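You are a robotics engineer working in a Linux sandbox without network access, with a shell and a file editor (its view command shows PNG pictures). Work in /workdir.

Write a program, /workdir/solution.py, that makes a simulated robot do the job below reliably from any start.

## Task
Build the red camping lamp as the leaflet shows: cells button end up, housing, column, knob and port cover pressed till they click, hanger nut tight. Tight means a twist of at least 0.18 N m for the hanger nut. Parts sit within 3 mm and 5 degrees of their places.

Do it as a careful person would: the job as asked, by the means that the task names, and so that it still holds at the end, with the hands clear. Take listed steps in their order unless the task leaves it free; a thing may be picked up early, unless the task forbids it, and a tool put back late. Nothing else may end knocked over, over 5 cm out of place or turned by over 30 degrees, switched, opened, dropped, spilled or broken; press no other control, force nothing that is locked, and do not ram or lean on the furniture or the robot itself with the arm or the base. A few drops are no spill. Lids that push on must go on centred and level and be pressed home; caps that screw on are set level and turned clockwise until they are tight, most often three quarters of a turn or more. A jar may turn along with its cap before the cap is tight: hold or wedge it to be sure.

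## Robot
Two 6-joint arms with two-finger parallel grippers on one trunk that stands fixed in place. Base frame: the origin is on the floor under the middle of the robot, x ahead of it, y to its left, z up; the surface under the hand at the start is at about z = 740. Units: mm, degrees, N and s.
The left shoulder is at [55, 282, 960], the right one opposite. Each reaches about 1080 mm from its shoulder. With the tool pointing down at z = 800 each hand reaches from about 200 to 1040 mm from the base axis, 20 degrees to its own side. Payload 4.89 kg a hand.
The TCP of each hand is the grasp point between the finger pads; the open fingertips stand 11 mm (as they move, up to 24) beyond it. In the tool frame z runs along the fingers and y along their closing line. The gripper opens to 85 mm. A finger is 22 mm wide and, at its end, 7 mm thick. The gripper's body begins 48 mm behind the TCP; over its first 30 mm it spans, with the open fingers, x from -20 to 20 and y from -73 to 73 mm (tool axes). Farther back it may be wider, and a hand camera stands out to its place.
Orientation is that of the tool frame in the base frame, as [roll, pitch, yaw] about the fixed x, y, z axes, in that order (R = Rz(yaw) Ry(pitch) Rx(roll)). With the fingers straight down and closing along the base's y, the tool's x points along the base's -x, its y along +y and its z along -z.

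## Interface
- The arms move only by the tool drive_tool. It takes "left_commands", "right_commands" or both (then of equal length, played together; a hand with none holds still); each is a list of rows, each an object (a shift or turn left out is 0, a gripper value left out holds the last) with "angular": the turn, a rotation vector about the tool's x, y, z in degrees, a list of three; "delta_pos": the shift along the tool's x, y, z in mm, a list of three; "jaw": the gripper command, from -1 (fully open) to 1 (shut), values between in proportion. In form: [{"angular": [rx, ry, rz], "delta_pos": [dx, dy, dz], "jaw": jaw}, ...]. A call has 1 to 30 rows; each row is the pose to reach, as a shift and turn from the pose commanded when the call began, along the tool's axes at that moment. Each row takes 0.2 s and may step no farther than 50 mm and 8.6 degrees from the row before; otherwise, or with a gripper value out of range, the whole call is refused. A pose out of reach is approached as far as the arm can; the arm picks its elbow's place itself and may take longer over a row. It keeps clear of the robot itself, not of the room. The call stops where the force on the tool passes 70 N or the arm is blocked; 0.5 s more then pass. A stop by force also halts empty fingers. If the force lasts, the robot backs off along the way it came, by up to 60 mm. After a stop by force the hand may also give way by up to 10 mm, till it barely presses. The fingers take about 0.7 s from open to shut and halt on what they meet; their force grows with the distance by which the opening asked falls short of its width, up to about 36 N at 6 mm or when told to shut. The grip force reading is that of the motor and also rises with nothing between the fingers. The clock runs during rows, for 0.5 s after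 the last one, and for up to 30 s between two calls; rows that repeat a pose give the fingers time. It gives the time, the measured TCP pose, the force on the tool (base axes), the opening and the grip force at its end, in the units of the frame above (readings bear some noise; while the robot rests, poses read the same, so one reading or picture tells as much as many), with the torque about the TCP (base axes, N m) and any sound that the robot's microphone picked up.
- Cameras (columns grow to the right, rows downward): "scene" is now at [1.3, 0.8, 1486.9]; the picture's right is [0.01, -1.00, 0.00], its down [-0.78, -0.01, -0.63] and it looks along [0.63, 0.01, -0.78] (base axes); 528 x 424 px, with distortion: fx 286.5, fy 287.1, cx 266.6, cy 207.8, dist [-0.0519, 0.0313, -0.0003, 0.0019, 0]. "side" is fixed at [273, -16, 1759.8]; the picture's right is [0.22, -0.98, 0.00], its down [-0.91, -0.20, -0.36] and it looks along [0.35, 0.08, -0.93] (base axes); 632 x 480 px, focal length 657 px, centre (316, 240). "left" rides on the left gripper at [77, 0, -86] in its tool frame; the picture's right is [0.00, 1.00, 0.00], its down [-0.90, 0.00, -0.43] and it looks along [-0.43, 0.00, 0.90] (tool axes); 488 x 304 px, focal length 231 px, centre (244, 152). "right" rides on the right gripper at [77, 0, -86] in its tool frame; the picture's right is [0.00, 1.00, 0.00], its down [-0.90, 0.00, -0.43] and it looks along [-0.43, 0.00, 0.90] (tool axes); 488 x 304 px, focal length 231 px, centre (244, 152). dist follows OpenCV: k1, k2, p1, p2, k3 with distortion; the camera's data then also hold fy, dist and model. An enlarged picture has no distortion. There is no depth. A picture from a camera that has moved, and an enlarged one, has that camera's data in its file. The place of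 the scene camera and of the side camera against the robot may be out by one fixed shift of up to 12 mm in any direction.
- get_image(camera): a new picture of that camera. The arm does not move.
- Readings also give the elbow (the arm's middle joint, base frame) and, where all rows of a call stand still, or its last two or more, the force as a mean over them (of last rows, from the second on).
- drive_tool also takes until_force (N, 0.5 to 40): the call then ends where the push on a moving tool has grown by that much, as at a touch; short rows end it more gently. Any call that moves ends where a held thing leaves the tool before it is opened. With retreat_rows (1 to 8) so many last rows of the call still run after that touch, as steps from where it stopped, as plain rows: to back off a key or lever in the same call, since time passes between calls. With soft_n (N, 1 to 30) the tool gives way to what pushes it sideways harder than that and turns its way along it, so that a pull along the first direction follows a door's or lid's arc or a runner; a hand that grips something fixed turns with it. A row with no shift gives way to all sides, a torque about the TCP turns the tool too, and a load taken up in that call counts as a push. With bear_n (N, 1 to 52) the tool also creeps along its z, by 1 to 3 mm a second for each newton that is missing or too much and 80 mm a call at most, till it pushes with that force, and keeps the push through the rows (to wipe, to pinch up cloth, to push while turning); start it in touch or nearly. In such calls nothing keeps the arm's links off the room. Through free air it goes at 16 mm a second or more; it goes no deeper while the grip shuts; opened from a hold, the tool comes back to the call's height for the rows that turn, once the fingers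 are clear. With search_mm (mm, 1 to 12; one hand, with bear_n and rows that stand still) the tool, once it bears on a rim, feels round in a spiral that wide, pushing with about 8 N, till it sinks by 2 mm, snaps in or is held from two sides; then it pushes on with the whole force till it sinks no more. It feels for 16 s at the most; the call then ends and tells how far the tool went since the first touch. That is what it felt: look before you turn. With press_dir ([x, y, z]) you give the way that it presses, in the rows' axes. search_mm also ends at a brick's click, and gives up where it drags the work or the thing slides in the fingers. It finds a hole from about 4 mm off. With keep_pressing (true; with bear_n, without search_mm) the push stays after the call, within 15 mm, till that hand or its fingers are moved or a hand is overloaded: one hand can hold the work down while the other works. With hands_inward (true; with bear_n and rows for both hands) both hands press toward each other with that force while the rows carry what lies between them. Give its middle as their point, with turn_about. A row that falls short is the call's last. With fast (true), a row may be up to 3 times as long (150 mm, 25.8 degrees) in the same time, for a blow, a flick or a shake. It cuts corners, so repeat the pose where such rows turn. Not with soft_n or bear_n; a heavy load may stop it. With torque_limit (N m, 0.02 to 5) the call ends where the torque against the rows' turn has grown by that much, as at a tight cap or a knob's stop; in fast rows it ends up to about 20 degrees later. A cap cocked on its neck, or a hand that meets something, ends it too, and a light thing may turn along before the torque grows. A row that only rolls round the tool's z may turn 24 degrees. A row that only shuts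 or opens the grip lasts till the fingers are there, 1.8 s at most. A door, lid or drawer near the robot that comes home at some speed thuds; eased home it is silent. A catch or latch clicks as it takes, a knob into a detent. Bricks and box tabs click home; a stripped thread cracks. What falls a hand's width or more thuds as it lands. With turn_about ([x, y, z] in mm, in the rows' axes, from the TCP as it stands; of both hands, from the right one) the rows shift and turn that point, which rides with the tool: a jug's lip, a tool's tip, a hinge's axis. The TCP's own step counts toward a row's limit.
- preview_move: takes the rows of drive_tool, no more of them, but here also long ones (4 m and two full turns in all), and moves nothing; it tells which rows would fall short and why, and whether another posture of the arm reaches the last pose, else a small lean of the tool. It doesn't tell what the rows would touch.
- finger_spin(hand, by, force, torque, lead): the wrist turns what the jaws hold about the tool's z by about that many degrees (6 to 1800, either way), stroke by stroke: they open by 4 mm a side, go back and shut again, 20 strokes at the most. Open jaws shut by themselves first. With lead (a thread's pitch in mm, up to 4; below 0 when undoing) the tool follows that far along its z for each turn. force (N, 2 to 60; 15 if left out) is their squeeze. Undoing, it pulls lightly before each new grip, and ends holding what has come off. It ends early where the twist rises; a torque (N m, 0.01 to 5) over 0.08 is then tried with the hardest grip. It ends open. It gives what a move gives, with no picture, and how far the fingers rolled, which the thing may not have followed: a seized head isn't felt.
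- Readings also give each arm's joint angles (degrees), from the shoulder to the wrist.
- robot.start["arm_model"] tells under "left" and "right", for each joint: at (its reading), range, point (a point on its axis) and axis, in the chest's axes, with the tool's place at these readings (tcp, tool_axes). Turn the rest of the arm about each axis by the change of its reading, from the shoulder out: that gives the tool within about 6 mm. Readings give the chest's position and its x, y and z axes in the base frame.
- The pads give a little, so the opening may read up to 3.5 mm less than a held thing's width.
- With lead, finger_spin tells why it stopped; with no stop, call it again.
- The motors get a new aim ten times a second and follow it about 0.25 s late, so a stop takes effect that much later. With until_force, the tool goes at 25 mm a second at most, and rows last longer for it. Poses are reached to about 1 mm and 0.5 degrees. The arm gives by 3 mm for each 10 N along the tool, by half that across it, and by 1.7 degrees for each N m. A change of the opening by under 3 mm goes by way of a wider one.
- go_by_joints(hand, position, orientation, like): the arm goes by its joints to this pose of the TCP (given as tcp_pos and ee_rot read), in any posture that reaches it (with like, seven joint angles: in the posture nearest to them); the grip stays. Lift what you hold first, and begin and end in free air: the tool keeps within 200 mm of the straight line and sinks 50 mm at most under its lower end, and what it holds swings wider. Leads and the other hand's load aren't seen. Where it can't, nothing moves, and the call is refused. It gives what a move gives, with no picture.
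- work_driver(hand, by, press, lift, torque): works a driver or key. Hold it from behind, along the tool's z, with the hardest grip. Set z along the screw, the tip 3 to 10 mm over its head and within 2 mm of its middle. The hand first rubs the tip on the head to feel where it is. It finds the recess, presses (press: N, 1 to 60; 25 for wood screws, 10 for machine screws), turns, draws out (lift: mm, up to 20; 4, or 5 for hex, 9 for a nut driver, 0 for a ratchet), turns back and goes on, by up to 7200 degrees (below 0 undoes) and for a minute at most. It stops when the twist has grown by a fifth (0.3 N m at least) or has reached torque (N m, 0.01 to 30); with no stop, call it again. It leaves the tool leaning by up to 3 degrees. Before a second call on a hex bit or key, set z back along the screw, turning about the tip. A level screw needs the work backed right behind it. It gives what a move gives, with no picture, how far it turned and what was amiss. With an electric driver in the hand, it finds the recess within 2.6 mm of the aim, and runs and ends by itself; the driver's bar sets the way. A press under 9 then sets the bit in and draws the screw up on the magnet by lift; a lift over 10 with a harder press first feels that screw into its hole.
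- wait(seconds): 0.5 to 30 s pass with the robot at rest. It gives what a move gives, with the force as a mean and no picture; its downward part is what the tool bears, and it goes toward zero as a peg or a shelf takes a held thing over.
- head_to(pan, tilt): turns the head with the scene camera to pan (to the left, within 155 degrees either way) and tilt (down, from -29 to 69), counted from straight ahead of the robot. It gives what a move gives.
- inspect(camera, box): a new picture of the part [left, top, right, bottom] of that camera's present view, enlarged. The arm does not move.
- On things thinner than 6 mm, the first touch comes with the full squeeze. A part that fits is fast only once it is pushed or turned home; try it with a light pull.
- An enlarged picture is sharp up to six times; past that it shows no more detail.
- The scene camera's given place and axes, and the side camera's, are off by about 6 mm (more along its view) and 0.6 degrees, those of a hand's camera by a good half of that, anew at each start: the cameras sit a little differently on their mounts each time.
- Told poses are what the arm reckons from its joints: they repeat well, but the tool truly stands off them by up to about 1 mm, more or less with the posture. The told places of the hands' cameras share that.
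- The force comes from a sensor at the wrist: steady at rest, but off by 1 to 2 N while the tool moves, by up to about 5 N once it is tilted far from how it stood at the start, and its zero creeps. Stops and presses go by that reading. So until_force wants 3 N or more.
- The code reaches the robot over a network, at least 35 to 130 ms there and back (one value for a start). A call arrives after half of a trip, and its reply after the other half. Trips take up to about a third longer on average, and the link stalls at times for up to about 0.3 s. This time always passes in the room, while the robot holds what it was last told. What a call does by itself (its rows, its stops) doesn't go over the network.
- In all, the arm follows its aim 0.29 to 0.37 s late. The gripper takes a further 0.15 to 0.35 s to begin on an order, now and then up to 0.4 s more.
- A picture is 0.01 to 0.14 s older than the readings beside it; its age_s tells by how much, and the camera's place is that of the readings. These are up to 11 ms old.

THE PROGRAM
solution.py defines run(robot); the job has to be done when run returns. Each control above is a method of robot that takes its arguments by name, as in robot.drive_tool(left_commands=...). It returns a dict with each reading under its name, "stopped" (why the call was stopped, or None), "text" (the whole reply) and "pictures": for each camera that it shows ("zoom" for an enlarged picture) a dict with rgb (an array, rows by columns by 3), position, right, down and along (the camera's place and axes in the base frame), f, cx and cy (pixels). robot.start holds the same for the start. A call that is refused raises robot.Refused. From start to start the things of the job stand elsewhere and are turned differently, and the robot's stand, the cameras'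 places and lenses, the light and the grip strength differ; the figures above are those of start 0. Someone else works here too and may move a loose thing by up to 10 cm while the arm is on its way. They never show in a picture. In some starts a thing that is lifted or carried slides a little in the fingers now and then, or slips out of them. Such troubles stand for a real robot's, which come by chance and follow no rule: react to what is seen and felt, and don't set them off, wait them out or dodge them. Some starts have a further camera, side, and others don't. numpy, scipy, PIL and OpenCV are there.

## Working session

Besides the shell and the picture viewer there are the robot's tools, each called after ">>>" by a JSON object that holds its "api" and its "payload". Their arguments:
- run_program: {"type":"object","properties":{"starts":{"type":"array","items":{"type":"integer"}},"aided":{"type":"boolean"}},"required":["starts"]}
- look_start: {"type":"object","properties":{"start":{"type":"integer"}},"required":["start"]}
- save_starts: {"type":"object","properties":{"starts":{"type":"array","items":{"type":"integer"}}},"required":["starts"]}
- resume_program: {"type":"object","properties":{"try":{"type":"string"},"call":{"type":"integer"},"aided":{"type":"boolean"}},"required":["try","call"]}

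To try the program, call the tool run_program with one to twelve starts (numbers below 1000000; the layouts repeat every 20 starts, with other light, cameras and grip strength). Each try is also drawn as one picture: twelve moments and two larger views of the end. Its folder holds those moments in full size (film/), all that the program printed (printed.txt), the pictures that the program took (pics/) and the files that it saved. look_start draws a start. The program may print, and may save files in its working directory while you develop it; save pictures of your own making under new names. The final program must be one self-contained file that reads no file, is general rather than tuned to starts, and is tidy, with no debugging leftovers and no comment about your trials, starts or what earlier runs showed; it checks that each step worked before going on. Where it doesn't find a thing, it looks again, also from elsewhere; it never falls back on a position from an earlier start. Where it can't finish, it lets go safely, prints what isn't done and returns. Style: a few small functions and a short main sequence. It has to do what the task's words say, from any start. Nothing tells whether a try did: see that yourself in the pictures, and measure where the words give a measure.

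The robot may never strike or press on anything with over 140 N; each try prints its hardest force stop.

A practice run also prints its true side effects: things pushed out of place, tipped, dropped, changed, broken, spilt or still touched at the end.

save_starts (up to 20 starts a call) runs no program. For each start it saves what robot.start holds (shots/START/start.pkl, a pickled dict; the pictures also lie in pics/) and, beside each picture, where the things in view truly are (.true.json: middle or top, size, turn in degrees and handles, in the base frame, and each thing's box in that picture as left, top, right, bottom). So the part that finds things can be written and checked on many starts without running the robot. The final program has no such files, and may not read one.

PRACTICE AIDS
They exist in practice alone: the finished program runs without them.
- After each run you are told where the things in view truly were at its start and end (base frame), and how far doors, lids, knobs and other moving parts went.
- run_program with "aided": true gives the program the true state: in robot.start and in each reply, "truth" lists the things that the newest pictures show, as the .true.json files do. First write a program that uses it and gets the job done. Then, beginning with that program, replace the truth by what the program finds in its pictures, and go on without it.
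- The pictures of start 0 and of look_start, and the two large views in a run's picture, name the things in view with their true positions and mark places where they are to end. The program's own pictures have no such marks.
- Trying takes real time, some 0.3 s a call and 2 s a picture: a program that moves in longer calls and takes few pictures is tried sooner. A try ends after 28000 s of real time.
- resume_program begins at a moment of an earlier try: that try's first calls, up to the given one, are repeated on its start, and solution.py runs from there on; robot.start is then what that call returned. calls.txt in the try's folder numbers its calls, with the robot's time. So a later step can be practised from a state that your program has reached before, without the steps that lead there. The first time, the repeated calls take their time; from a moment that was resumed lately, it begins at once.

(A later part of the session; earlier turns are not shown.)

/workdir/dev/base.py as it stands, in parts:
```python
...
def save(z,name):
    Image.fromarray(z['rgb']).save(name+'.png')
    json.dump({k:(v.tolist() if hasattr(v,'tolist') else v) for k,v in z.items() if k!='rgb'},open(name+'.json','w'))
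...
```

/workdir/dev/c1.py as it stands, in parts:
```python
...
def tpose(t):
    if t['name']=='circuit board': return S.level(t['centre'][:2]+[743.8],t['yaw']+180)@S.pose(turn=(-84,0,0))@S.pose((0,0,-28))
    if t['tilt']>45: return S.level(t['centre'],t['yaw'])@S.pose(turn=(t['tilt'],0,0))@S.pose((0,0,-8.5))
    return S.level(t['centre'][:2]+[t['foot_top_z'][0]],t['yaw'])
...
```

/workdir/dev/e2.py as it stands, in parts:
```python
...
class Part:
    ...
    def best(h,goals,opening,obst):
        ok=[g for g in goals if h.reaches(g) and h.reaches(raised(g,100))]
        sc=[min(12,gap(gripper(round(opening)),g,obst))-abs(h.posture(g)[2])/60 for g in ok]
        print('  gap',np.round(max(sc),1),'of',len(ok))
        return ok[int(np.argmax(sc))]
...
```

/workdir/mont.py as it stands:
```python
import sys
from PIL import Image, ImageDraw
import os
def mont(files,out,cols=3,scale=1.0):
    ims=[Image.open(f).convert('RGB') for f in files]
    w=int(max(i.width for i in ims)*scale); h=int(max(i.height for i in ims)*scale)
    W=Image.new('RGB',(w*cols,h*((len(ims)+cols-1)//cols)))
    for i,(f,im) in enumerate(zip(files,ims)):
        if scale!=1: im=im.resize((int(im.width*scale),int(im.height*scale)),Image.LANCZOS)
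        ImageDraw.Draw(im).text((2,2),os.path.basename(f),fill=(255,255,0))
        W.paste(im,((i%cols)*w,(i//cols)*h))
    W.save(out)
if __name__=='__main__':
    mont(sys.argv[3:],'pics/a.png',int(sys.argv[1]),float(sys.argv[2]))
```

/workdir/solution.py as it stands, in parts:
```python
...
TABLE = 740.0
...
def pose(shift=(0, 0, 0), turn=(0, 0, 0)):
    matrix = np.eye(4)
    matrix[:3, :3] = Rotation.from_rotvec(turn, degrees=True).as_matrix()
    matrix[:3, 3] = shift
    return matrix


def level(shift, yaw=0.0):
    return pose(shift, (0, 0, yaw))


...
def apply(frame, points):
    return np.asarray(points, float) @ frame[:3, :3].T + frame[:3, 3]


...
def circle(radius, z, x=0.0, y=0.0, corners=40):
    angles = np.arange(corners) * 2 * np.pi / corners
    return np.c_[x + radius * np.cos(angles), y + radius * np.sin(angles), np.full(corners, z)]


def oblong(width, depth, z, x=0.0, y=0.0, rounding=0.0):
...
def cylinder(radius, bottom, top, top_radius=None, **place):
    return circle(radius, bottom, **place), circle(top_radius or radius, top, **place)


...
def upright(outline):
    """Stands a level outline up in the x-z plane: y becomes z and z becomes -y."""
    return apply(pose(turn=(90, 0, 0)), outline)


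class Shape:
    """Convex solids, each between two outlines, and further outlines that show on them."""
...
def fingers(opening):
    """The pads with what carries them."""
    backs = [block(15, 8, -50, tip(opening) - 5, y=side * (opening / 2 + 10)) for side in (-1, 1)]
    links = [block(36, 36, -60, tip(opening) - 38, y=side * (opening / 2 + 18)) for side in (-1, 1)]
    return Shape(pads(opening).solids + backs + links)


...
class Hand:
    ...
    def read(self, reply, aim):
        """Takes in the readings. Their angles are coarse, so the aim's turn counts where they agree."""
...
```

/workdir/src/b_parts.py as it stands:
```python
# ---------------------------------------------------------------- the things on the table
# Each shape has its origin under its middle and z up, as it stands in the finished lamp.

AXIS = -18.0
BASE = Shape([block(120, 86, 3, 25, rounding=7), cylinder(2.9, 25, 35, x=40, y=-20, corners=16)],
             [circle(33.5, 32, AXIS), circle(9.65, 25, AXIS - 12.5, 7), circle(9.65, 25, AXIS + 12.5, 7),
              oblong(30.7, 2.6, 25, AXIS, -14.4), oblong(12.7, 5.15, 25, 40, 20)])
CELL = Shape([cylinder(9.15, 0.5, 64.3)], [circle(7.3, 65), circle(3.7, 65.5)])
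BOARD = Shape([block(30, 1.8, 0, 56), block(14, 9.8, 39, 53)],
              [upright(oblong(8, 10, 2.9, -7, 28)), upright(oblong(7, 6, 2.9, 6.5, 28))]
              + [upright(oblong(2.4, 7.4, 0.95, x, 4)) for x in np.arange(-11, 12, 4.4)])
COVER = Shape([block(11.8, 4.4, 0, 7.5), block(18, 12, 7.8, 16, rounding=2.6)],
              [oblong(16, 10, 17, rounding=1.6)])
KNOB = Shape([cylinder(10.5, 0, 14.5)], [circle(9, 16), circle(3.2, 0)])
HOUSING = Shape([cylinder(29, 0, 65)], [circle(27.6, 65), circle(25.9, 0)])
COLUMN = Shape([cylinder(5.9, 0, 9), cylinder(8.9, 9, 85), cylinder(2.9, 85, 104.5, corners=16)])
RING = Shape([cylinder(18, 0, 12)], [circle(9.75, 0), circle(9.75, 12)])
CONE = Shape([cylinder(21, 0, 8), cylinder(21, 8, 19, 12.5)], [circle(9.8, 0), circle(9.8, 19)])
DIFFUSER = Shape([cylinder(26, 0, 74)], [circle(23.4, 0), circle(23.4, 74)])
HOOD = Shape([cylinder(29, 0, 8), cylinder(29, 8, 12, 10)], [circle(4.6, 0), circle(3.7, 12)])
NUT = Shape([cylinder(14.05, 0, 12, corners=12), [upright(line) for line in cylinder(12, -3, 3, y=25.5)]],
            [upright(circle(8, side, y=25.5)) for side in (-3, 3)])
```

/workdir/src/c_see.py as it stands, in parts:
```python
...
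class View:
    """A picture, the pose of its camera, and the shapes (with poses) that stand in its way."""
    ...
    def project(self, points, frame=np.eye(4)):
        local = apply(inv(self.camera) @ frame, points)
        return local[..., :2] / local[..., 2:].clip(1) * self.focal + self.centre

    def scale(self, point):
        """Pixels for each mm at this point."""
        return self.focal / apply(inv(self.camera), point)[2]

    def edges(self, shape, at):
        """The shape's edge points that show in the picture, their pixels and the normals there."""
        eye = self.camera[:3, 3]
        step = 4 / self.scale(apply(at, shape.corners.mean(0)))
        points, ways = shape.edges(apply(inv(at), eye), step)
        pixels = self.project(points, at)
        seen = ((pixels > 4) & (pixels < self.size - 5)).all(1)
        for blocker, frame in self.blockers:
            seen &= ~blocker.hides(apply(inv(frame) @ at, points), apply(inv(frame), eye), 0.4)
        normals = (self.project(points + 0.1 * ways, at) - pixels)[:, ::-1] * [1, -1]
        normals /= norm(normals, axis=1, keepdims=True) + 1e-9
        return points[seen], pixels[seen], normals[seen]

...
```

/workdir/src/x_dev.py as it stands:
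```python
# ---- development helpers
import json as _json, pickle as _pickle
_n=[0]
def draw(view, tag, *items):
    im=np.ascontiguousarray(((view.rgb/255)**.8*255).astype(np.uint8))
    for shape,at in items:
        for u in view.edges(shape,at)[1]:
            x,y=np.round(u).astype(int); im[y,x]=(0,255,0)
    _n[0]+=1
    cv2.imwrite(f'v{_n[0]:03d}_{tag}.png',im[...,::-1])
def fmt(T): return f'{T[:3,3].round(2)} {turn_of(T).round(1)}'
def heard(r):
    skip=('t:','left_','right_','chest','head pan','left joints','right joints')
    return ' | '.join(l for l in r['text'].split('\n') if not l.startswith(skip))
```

```bash
cd /workdir && python3 - <<'E'
s=open('src/b_parts.py').read()
i=s.index('AXIS = -18.0')
head='''# ---------------------------------------------------------------- the things on the table
# Each shape has its origin under its middle and z up, as it stands in the finished lamp.

'''
body='''AXIS = -18.0
LEAFLET = Shape([(oblong(420, 193, 0), oblong(420, 4, 265))])
CELL_STAND = Shape([block(200, 50, 0, 21)])
COLUMN_STAND = Shape([block(50, 50, 0, 15)])
BASE = Shape([block(120, 86, 3, 25, rounding=7), cylinder(2.9, 25, 35, x=40, y=-20, corners=16)],
             [circle(33.5, 32, AXIS), circle(9.65, 25, AXIS - 12.5, 7), circle(9.65, 25, AXIS + 12.5, 7),
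              oblong(30.7, 2.6, 25, AXIS, -14.4), oblong(12.7, 5.15, 25, 40, 20)])
CELL = Shape([cylinder(9.15, 0.5, 64.3)], [circle(7.3, 65), circle(3.7, 65.5)])
BOARD = Shape([block(30, 1.8, 0, 56), block(14, 9.8, 39, 53)],
              [upright(oblong(8, 10, 2.9, -7, 28)), upright(oblong(7, 6, 2.9, 6.5, 28))]
              + [upright(oblong(2.4, 7.4, 0.95, x, 4)) for x in np.arange(-11, 12, 4.4)])
COVER = Shape([block(11.8, 4.4, 0, 7.5), block(18, 12, 7.8, 16, rounding=2.6)],
              [oblong(16, 10, 17, rounding=1.6)])
KNOB = Shape([cylinder(10.5, 0, 14.5)], [circle(9, 16), circle(3.2, 0)])
HOUSING = Shape([cylinder(29, 0, 65)], [circle(27.6, 65), circle(25.9, 0)])
COLUMN = Shape([cylinder(5.9, 0, 9), cylinder(9, 9, 85.5), cylinder(2.9, 85.5, 104.5, corners=16)])
RING = Shape([cylinder(18, 0, 12)], [circle(9.75, 0), circle(9.75, 12)])
CONE = Shape([cylinder(21, 0, 8), cylinder(21, 8, 19, 12.5)], [circle(9.8, 0), circle(9.8, 19), circle(12.5, 19)])
DIFFUSER = Shape([cylinder(26, 0, 74)], [circle(23.4, 0), circle(23.4, 74)])
HOOD = Shape([cylinder(29, 0, 8), cylinder(29, 8, 12, 10)], [circle(4.6, 0), circle(3.7, 12)])
NUT = Shape([cylinder(14.05, 0, 12, corners=12), [upright(line) for line in cylinder(12, -3, 3, y=25.5)]],
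            [upright(circle(8, side, y=25.5)) for side in (-3, 3)])

# Blueness, greenness and brightness, as logarithms against the table's.
COLOURS = {"dark": (-0.15, -0.02, -1.1), "pale": (-0.2, -0.01, -0.05), "green": (0.05, 0.4, -0.3),
           "blue": (0.55, -0.03, -0.4), "red": (-1.2, -0.45, -0.9), "yellow": (-1.3, 0.4, 0.1),
           "brown": (-1.0, 0.03, -0.5)}

# How a thing may rest: its turn from upright, and the step of the yaws to try (360 if it is round).
STANDS, OVERTURNED, LIES = ((0, 0, 0), 360), ((180, 0, 0), 360), ((90, 0, 0), 15)
ANY_YAW = ((0, 0, 0), 10)


@dataclass(eq=False)
class Thing:
    name: str
    shape: Shape
    colours: tuple
    rests: tuple
    at: np.ndarray = None

    def resting(self, turn):
        """Its pose on the floor of a frame, with its middle over the origin."""
        corners = apply(pose(turn=turn), self.shape.corners)
        middle = (corners.min(0) + corners.max(0)) / 2
        return pose((-middle[0], -middle[1], -min(0, corners[:, 2].min())), turn)


'''
open('src/b_parts.py','w').write(head+body.replace(", circle(12.5, 19)])","])"))
s=open('src/c_see.py').read()
s=s.replace('''    def edges(self, shape, at):''','''    def on_level(self, pixel, height):
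        """The point at this height that shows in this pixel."""
        eye, ray = self.camera[:3, 3], self.camera[:3, :3] @ np.r_[(pixel - self.centre) / self.focal, 1]
        return eye + ray * (height - eye[2]) / ray[2]

    def silhouette(self, shape, at, margin=0):
        mask = np.zeros(self.size[::-1], np.uint8)
        for solid in shape.solids:
            outline = cv2.convexHull((self.project(np.vstack(solid), at).clip(-9e3, 9e3) * 8).astype(np.int32))
            cv2.fillConvexPoly(mask, outline, 1, shift=3)
            if margin:
                cv2.polylines(mask, [outline], True, 1, round(2 * margin), shift=3)
        return mask

    def block(self, shape, at):
        self.blockers.append((shape, at))
        self.__dict__.pop("clear", None)

    @cached_property
    def colours(self):
        """For each pixel the index of its colour, or -1 where it shows the table."""
        red, green, blue = np.log(self.smooth + 4).transpose(2, 0, 1)
        tones = np.dstack([blue - red, green - (red + blue) / 2, green])
        table = (np.abs(tones - (0.21, 0.02, 5.0)) < (0.14, 0.05, 0.6)).all(2)
        usual = np.median(tones[table], axis=0) if table.any() else np.array([0.2, 0.02, 5.0])
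        table &= (np.abs(tones - usual) < (0.06, 0.04, 0.5)).all(2)
        blurred = cv2.blur(np.dstack([(tones - usual) * table[..., None], table]).astype(np.float32), (41, 41))
        tones -= usual + blurred[..., :3] / (blurred[..., 3:] + 0.02)
        plain = ((tones > (-0.07, -0.06, -0.36)) & (tones < (0.12, 0.06, 0.2))).all(2)
        misfit = [(((tones - tone) * (1, 2.5, 0.6)) ** 2).sum(2) for tone in COLOURS.values()]
        return np.where(plain, -1, np.argmin(misfit, axis=0))

    @cached_property
    def clear(self):
        """The pixels that look towards the table and past all blockers."""
        table = cv2.erode((self.colours < 0).astype(np.uint8), np.ones((9, 9)))
        mask = np.zeros_like(table)
        if table.any():
            cv2.fillConvexPoly(mask, cv2.convexHull(cv2.findNonZero(table)), 1)
        for shape, at in self.blockers:
            mask &= 1 - self.silhouette(shape, at, 3)
        return mask

    def showing(self, colours):
        wanted = np.array([name in colours for name in COLOURS] + [False], np.uint8)
        return wanted[self.colours] & self.clear

    def edges(self, shape, at):''',1)
s+='''# ---------------------------------------------------------------- finding things

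def matches(view, thing):
    """For each patch of the thing's colours and each way it may rest: the pose that covers it best."""
    mask = cv2.morphologyEx(view.showing(thing.colours), cv2.MORPH_CLOSE, np.ones((5, 5)))
    for outline in cv2.findContours(mask, cv2.RETR_EXTERNAL, cv2.CHAIN_APPROX_SIMPLE)[0]:
        if cv2.contourArea(outline) < 20:
            continue
        patch = cv2.drawContours(np.zeros_like(mask), [outline], 0, 1, -1) & view.clear
        for turn, step in thing.rests:
            overlap, at = max((covering(view, thing.shape, level((0, 0, TABLE), yaw) @ thing.resting(turn), patch)
                               for yaw in range(0, 360, step)), key=lambda match: match[0])
            if overlap > 0.3:
                yield at


def covering(view, shape, at, patch):
    """Slides the shape over the table till it covers the patch. Gives their overlap and the pose."""
    def middle(mask):
        moments = cv2.moments(mask, True)
        return view.on_level(np.array([moments["m10"], moments["m01"]]) / max(1, moments["m00"]), height)

    height = TABLE + min(30, np.ptp(apply(at, shape.corners)[:, 2]) / 2)
    aim = middle(patch)
    at = pose((*aim[:2], 0)) @ at
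    for _ in range(4):
        mask = view.silhouette(shape, at) & view.clear
        overlap = cv2.countNonZero(mask & patch) / max(1, cv2.countNonZero(mask | patch))
        shift = aim - middle(mask)
        if overlap < 0.1 or norm(shift) < 1.5:
            break
        at = pose(shift) @ at
    return overlap, at


def likeness(views, masks, shape, at):
    """How well the masks fill the shape's silhouettes and stay out of a band round them, up to 1."""
    sums = np.array([0, 40, 0, 40])
    for view, mask in zip(views, masks):
        inside = view.silhouette(shape, at) & view.clear
        if cv2.countNonZero(inside):
            band = view.silhouette(shape, at, 6 * view.scale(at[:3, 3])) & view.clear & ~inside
            sums += [cv2.countNonZero(part) for part in (inside & mask, inside, band & mask, band)]
    return sums[0] / sums[1] - sums[2] / sums[3]


def find(views, thing):
    masks = [view.showing(thing.colours) for view in views]
    rated = [(likeness(views, masks, thing.shape, at), at) for view in views for at in matches(view, thing)]
    return max(rated, key=lambda match: match[0], default=(0, None))


'''
open('src/c_see.py','w').write(s)
E
cat src/[a-d]_*.py src/x_dev.py > solution.py
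cat > dev/c2.py <<'E'
import sys,time; sys.path[:0]=['/workdir/dev','/workdir']
import data,numpy as np,cv2
from solution import *
import solution as S
from c1 import tpose
from PIL import Image
sets=data.sets()
def things():
    return [Thing('leaflet',LEAFLET,('pale',),(ANY_YAW,)),Thing('lamp base',BASE,('dark',),(ANY_YAW,)),Thing('cell stand',CELL_STAND,('brown',),(ANY_YAW,)),
    Thing('red housing',HOUSING,('red',),(STANDS,LIES)),Thing('red hood',HOOD,('red',),(STANDS,OVERTURNED)),Thing('white diffuser',DIFFUSER,('pale',),(STANDS,LIES)),
    Thing('light column',COLUMN,('pale',),(STANDS,LIES)),Thing('column stand',COLUMN_STAND,('brown',),(ANY_YAW,)),
    Thing('green cell',CELL,('green',),(STANDS,LIES)),Thing('green cell',CELL,('green',),(STANDS,LIES)),Thing('circuit board',BOARD,('blue',),(((-84,0,0),10),)),
    Thing('yellow knob',KNOB,('yellow',),(STANDS,LIES)),Thing('hanger nut',NUT,('dark',),(((0,0,0),30),LIES)),Thing('cooling ring',RING,('dark',),(STANDS,)),
    Thing('reflector cone',CONE,('pale','dark'),(STANDS,OVERTURNED)),Thing('port cover',COVER,('pale','dark'),(((0,0,0),30),((180,0,0),30),((90,0,0),30)))]
for s in map(int,sys.argv[1:]):
    d=sets[s]; t0=time.time()
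    views=[View(p,p['camera'],[(fingers(85),p['tool'])]) for p in d['views'] if p['tag']=='sv']
    pal=np.array([(0,0,0),(255,255,255),(0,200,0),(0,0,255),(255,0,0),(255,255,0),(160,90,20),(120,140,160)],np.uint8)
    ims=[(pal[v.colours]*(v.clear[...,None]*.5+.5)).astype(np.uint8) for v in views][:8]
    Image.fromarray(np.vstack([np.hstack(ims[i:i+4]) for i in range(0,8,4)])).save(f'pics/c{s}.png')
    line=[]
    for th in things():
        sc,at=find(views,th)
        if at is None: line.append(th.name+' NONE'); continue
        mid=apply(at,th.shape.corners).mean(0)
        t=min((t for t in d['truth'] if t['name']==th.name),key=lambda t:norm(apply(tpose(t),th.shape.corners).mean(0)-mid))
        e=norm((apply(tpose(t),th.shape.corners).mean(0)-mid)[:2]); tilt=at[2,2]-tpose(t)[2,2]
        line.append(f"{th.name.split()[-1][:5]} {sc:.2f}/{e:.0f}"+('!' if abs(tilt)>.3 else ''))
        for v in views: v.block(th.shape,at)
    print(s,f'{time.time()-t0:.0f}s',' '.join(line))
E
python3 dev/c2.py 32 34 35 && python3 mont.py 1 .8 pics/c32.png pics/c35.png
```

```text
32 8s leafl 0.64/12 base 0.84/41 stand 0.84/3 housi 0.90/1 hood 0.92/2 diffu 0.60/1 colum 0.63/2 stand 0.75/1 cell 0.61/1 cell 0.41/7 board 0.70/2 knob 0.67/1! nut 0.80/2 ring 0.88/2 cone 0.63/1 cover 0.81/1
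34 8s leafl 0.63/11 base 0.81/38 stand 0.83/4 housi 0.91/1 hood 0.93/1 diffu 0.65/1 colum 0.71/1 stand 0.73/2 cell 0.75/1 cell 0.60/1 board 0.76/1 knob 0.67/2! nut 0.80/1 ring 0.77/1 cone 0.62/1 cover 0.81/0
35 7s leafl 0.71/8 base 0.84/2 stand 0.76/3 housi 0.91/2 hood 0.94/0 diffu 0.57/1 colum 0.67/1 stand 0.75/1 cell 0.56/2 cell 0.45/7 board 0.72/17 knob 0.71/1! nut 0.80/0 ring 0.80/0 cone 0.63/2 cover 0.79/0
```

View /workdir/pics/a.png

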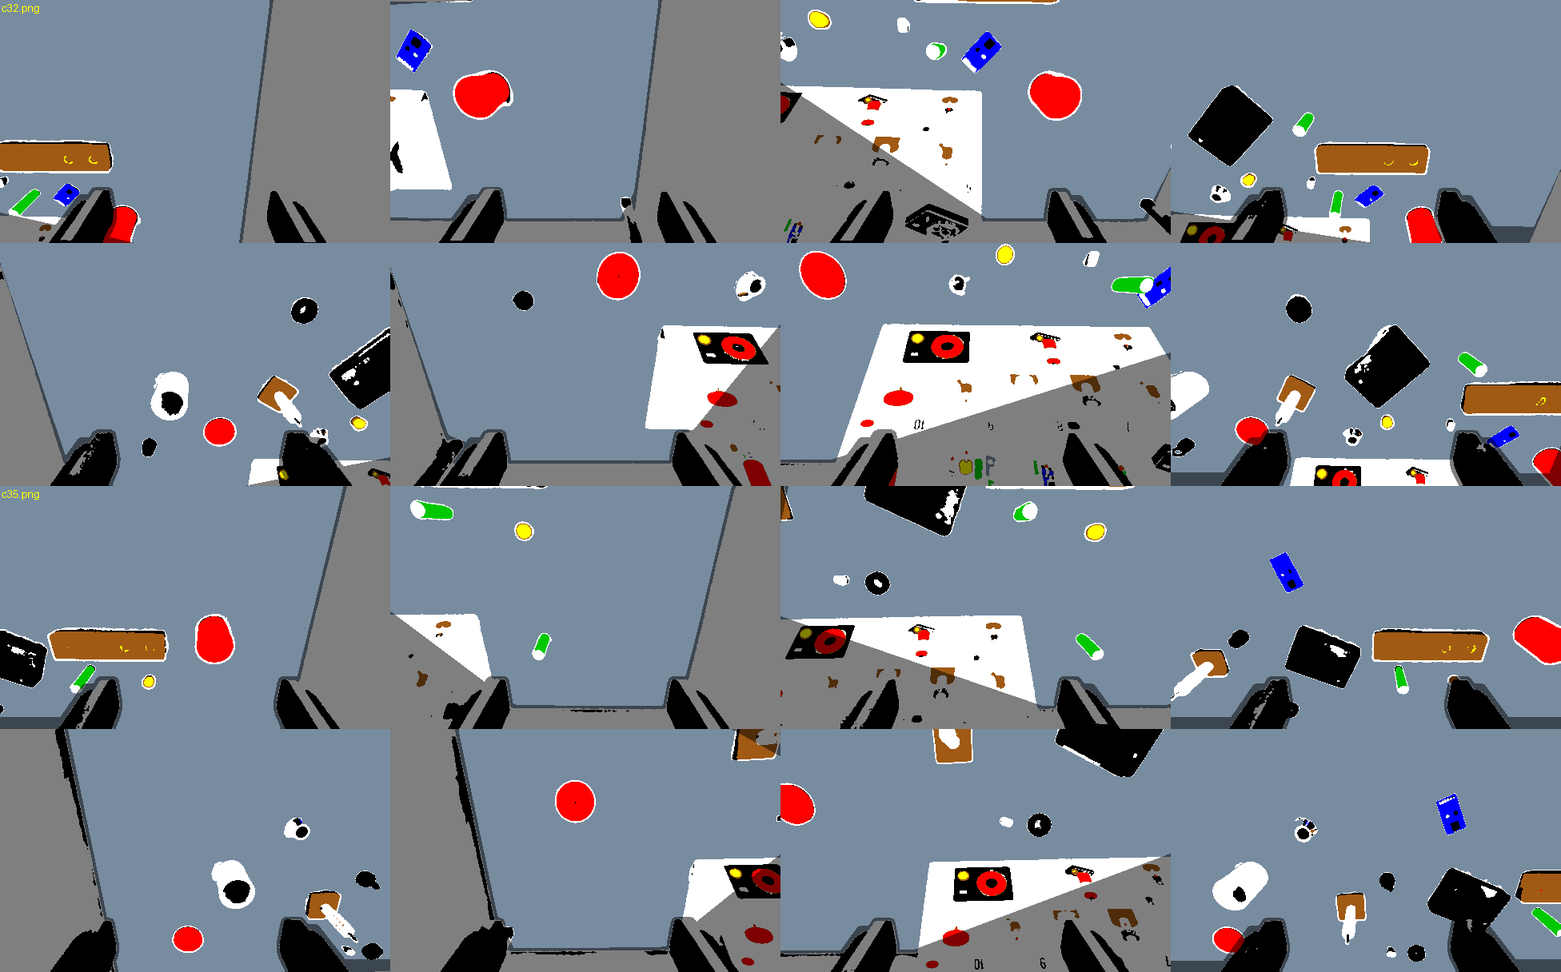

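```bash
cd /workdir && ls && wc -l src/* dev/*.py
```

```text
dev
mk.sh
mont.py
pics
runs
shots
show.py
solution.py
src
start0
  141 src/a_geo.py
   51 src/b_parts.py
  201 src/c_see.py
  152 src/d_hand.py
   14 src/x_dev.py
   41 dev/base.py
   38 dev/c1.py
   30 dev/c2.py
   36 dev/data.py
   53 dev/e1.py
  135 dev/e2.py
   20 dev/e3.py
   30 dev/fake.py
  113 dev/geo.py
    9 dev/m1.py
   21 dev/m2.py
   40 dev/m3.py
   43 dev/m4.py
   20 dev/m5.py
   35 dev/p1.py
   37 dev/p2.py
   43 dev/p3.py
   25 dev/p4.py
   24 dev/p5.py
    4 dev/t_fake.py
 1356 total
```

```bash
cd /workdir && cat src/a_geo.py src/b_parts.py
```

```text
"""Builds the camping lamp. Lengths are in mm, angles in degrees, poses are 4 x 4 matrices."""
from dataclasses import dataclass
from functools import cached_property, lru_cache
from itertools import product

import cv2
import numpy as np
from numpy.linalg import inv, norm
from scipy.spatial import ConvexHull
from scipy.spatial.transform import Rotation

TABLE = 740.0


class Failed(Exception):
    """A step did not work."""


# ---------------------------------------------------------------- poses and shapes

def pose(shift=(0, 0, 0), turn=(0, 0, 0)):
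    matrix = np.eye(4)
    matrix[:3, :3] = Rotation.from_rotvec(turn, degrees=True).as_matrix()
    matrix[:3, 3] = shift
    return matrix


def level(shift, yaw=0.0):
    return pose(shift, (0, 0, yaw))


def raised(frame, by):
    return pose((0, 0, by)) @ frame


def apply(frame, points):
    return np.asarray(points, float) @ frame[:3, :3].T + frame[:3, 3]


def turn_of(frame):
    return Rotation.from_matrix(frame[:3, :3]).as_rotvec(degrees=True)


def wrapped(angle):
    return (angle + 180) % 360 - 180


def circle(radius, z, x=0.0, y=0.0, corners=40):
    angles = np.arange(corners) * 2 * np.pi / corners
    return np.c_[x + radius * np.cos(angles), y + radius * np.sin(angles), np.full(corners, z)]


def oblong(width, depth, z, x=0.0, y=0.0, rounding=0.0):
    points = []
    for quarter, (sx, sy) in enumerate([(1, 1), (-1, 1), (-1, -1), (1, -1)]):
        for angle in (quarter + np.linspace(0, 1, 5 if rounding else 1)) * np.pi / 2:
            points.append([x + sx * (width / 2 - rounding) + rounding * np.cos(angle),
                           y + sy * (depth / 2 - rounding) + rounding * np.sin(angle), z])
    return np.array(points)


def cylinder(radius, bottom, top, top_radius=None, **place):
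    return circle(radius, bottom, **place), circle(top_radius or radius, top, **place)


def block(width, depth, bottom, top, **place):
    return oblong(width, depth, bottom, **place), oblong(width, depth, top, **place)


def upright(outline):
    """Stands a level outline up in the x-z plane: y becomes z and z becomes -y."""
    return apply(pose(turn=(90, 0, 0)), outline)


class Shape:
    """Convex solids, each between two outlines, and further outlines that show on them."""

    def __init__(self, solids, marks=()):
        self.solids, self.marks = list(solids), list(marks)
        self.corners = np.vstack([np.vstack(solid) for solid in self.solids])
        self.planes = [np.unique(ConvexHull(np.vstack(solid)).equations.round(4), axis=0)
                       for solid in self.solids]

    @cached_property
    def points(self):
        """Points along all edges of the solids."""
        lines = [(line, np.roll(line, -1, 0)) for solid in self.solids for line in solid] + self.solids
        return np.vstack([np.linspace(start, end, int(norm(end - start, axis=1).max() / 6) + 2).reshape(-1, 3)
                          for start, end in lines])

    def joined(self, other, at):
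        return Shape(self.solids + [[apply(at, line) for line in solid] for solid in other.solids],
                     self.marks + [apply(at, line) for line in other.marks])

    def distance(self, points):
        """How far each point lies outside the shape, at the least."""
        return np.min([(points @ p[:, :3].T + p[:, 3]).max(1) for p in self.planes], axis=0)

    def hides(self, points, eye, margin=-0.15):
        """Which points lie behind or inside the shape, seen from the eye."""
        hidden = np.zeros(len(points), bool)
        for planes in self.planes:
            rate = (eye - points) @ planes[:, :3].T + 1e-9
            meets = (margin - points @ planes[:, :3].T - planes[:, 3]) / rate
            enters, leaves = np.where(rate < 0, meets, 0), np.where(rate > 0, meets, 1)
            hidden |= enters.max(1).clip(0) < leaves.min(1)
        return hidden

    def edges(self, eye, step):
        """Points on the edges that the eye sees, and the edges' directions there."""
        lines = [line for solid in self.solids for line in solid] + self.marks
        starts, ends = list(lines), [np.roll(line, -1, 0) for line in lines]
        for low, high in self.solids:
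            facing = (np.cross(np.roll(low, -1, 0) - low, high - low) * (eye - low)).sum(1) > 0
            border = facing != np.roll(facing, 1)
            starts.append(low[border])
            ends.append(high[border])
        starts = np.vstack(starts)
        spans = np.vstack(ends) - starts
        lengths = norm(spans, axis=1)
        total = np.r_[0, lengths.cumsum()]
        along = np.arange(step / 2, total[-1], step)
        index = np.searchsorted(total, along) - 1
        ways = spans[index] / lengths[index, None]
        points = starts[index] + ways * (along - total[index])[:, None]
        seen = ~self.hides(points, eye)
        return points[seen], ways[seen]


def gap(shape, at, others):
    """The least distance from the shape to any of the others (shapes with poses), up to 50 mm."""
    least = 50.0
    corners = apply(at, shape.corners)
    for other, frame in others:
        box = apply(frame, other.corners)
        if max((box.min(0) - corners.max(0)).max(), (corners.min(0) - box.max(0)).max()) < least:
            least = min(least, other.distance(apply(inv(frame) @ at, shape.points)).min(),
                        shape.distance(apply(inv(at) @ frame, other.points)).min())
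    return least


# ---------------------------------------------------------------- the things on the table
# Each shape has its origin under its middle and z up, as it stands in the finished lamp.

AXIS = -18.0
LEAFLET = Shape([(oblong(420, 193, 0), oblong(420, 4, 265))])
CELL_STAND = Shape([block(200, 50, 0, 21)])
COLUMN_STAND = Shape([block(50, 50, 0, 15)])
BASE = Shape([block(120, 86, 3, 25, rounding=7), cylinder(2.9, 25, 35, x=40, y=-20, corners=16)],
             [circle(33.5, 32, AXIS), circle(9.65, 25, AXIS - 12.5, 7), circle(9.65, 25, AXIS + 12.5, 7),
              oblong(30.7, 2.6, 25, AXIS, -14.4), oblong(12.7, 5.15, 25, 40, 20)])
CELL = Shape([cylinder(9.15, 0.5, 64.3)], [circle(7.3, 65), circle(3.7, 65.5)])
BOARD = Shape([block(30, 1.8, 0, 56), block(14, 9.8, 39, 53)],
              [upright(oblong(8, 10, 2.9, -7, 28)), upright(oblong(7, 6, 2.9, 6.5, 28))]
              + [upright(oblong(2.4, 7.4, 0.95, x, 4)) for x in np.arange(-11, 12, 4.4)])
COVER = Shape([block(11.8, 4.4, 0, 7.5), block(18, 12, 7.8, 16, rounding=2.6)],
              [oblong(16, 10, 17, rounding=1.6)])
KNOB = Shape([cylinder(10.5, 0, 14.5)], [circle(9, 16), circle(3.2, 0)])
HOUSING = Shape([cylinder(29, 0, 65)], [circle(27.6, 65), circle(25.9, 0)])
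COLUMN = Shape([cylinder(5.9, 0, 9), cylinder(9, 9, 85.5), cylinder(2.9, 85.5, 104.5, corners=16)])
RING = Shape([cylinder(18, 0, 12)], [circle(9.75, 0), circle(9.75, 12)])
CONE = Shape([cylinder(21, 0, 8), cylinder(21, 8, 19, 12.5)], [circle(9.8, 0), circle(9.8, 19)])
DIFFUSER = Shape([cylinder(26, 0, 74)], [circle(23.4, 0), circle(23.4, 74)])
HOOD = Shape([cylinder(29, 0, 8), cylinder(29, 8, 12, 10)], [circle(4.6, 0), circle(3.7, 12)])
NUT = Shape([cylinder(14.05, 0, 12, corners=12), [upright(line) for line in cylinder(12, -3, 3, y=25.5)]],
            [upright(circle(8, side, y=25.5)) for side in (-3, 3)])

# Blueness, greenness and brightness, as logarithms against the table's.
COLOURS = {"dark": (-0.15, -0.02, -1.1), "pale": (-0.2, -0.01, -0.05), "green": (0.05, 0.4, -0.3),
           "blue": (0.55, -0.03, -0.4), "red": (-1.2, -0.45, -0.9), "yellow": (-1.3, 0.4, 0.1),
           "brown": (-1.0, 0.03, -0.5)}

# How a thing may rest: its turn from upright, and the step of the yaws to try (360 if it is round).
STANDS, OVERTURNED, LIES = ((0, 0, 0), 360), ((180, 0, 0), 360), ((90, 0, 0), 15)
ANY_YAW = ((0, 0, 0), 10)


@dataclass(eq=False)
class Thing:
    name: str
    shape: Shape
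    colours: tuple
    rests: tuple
    at: np.ndarray = None

    def resting(self, turn):
        """Its pose on the floor of a frame, with its middle over the origin."""
        corners = apply(pose(turn=turn), self.shape.corners)
        middle = (corners.min(0) + corners.max(0)) / 2
        return pose((-middle[0], -middle[1], -min(0, corners[:, 2].min())), turn)
```

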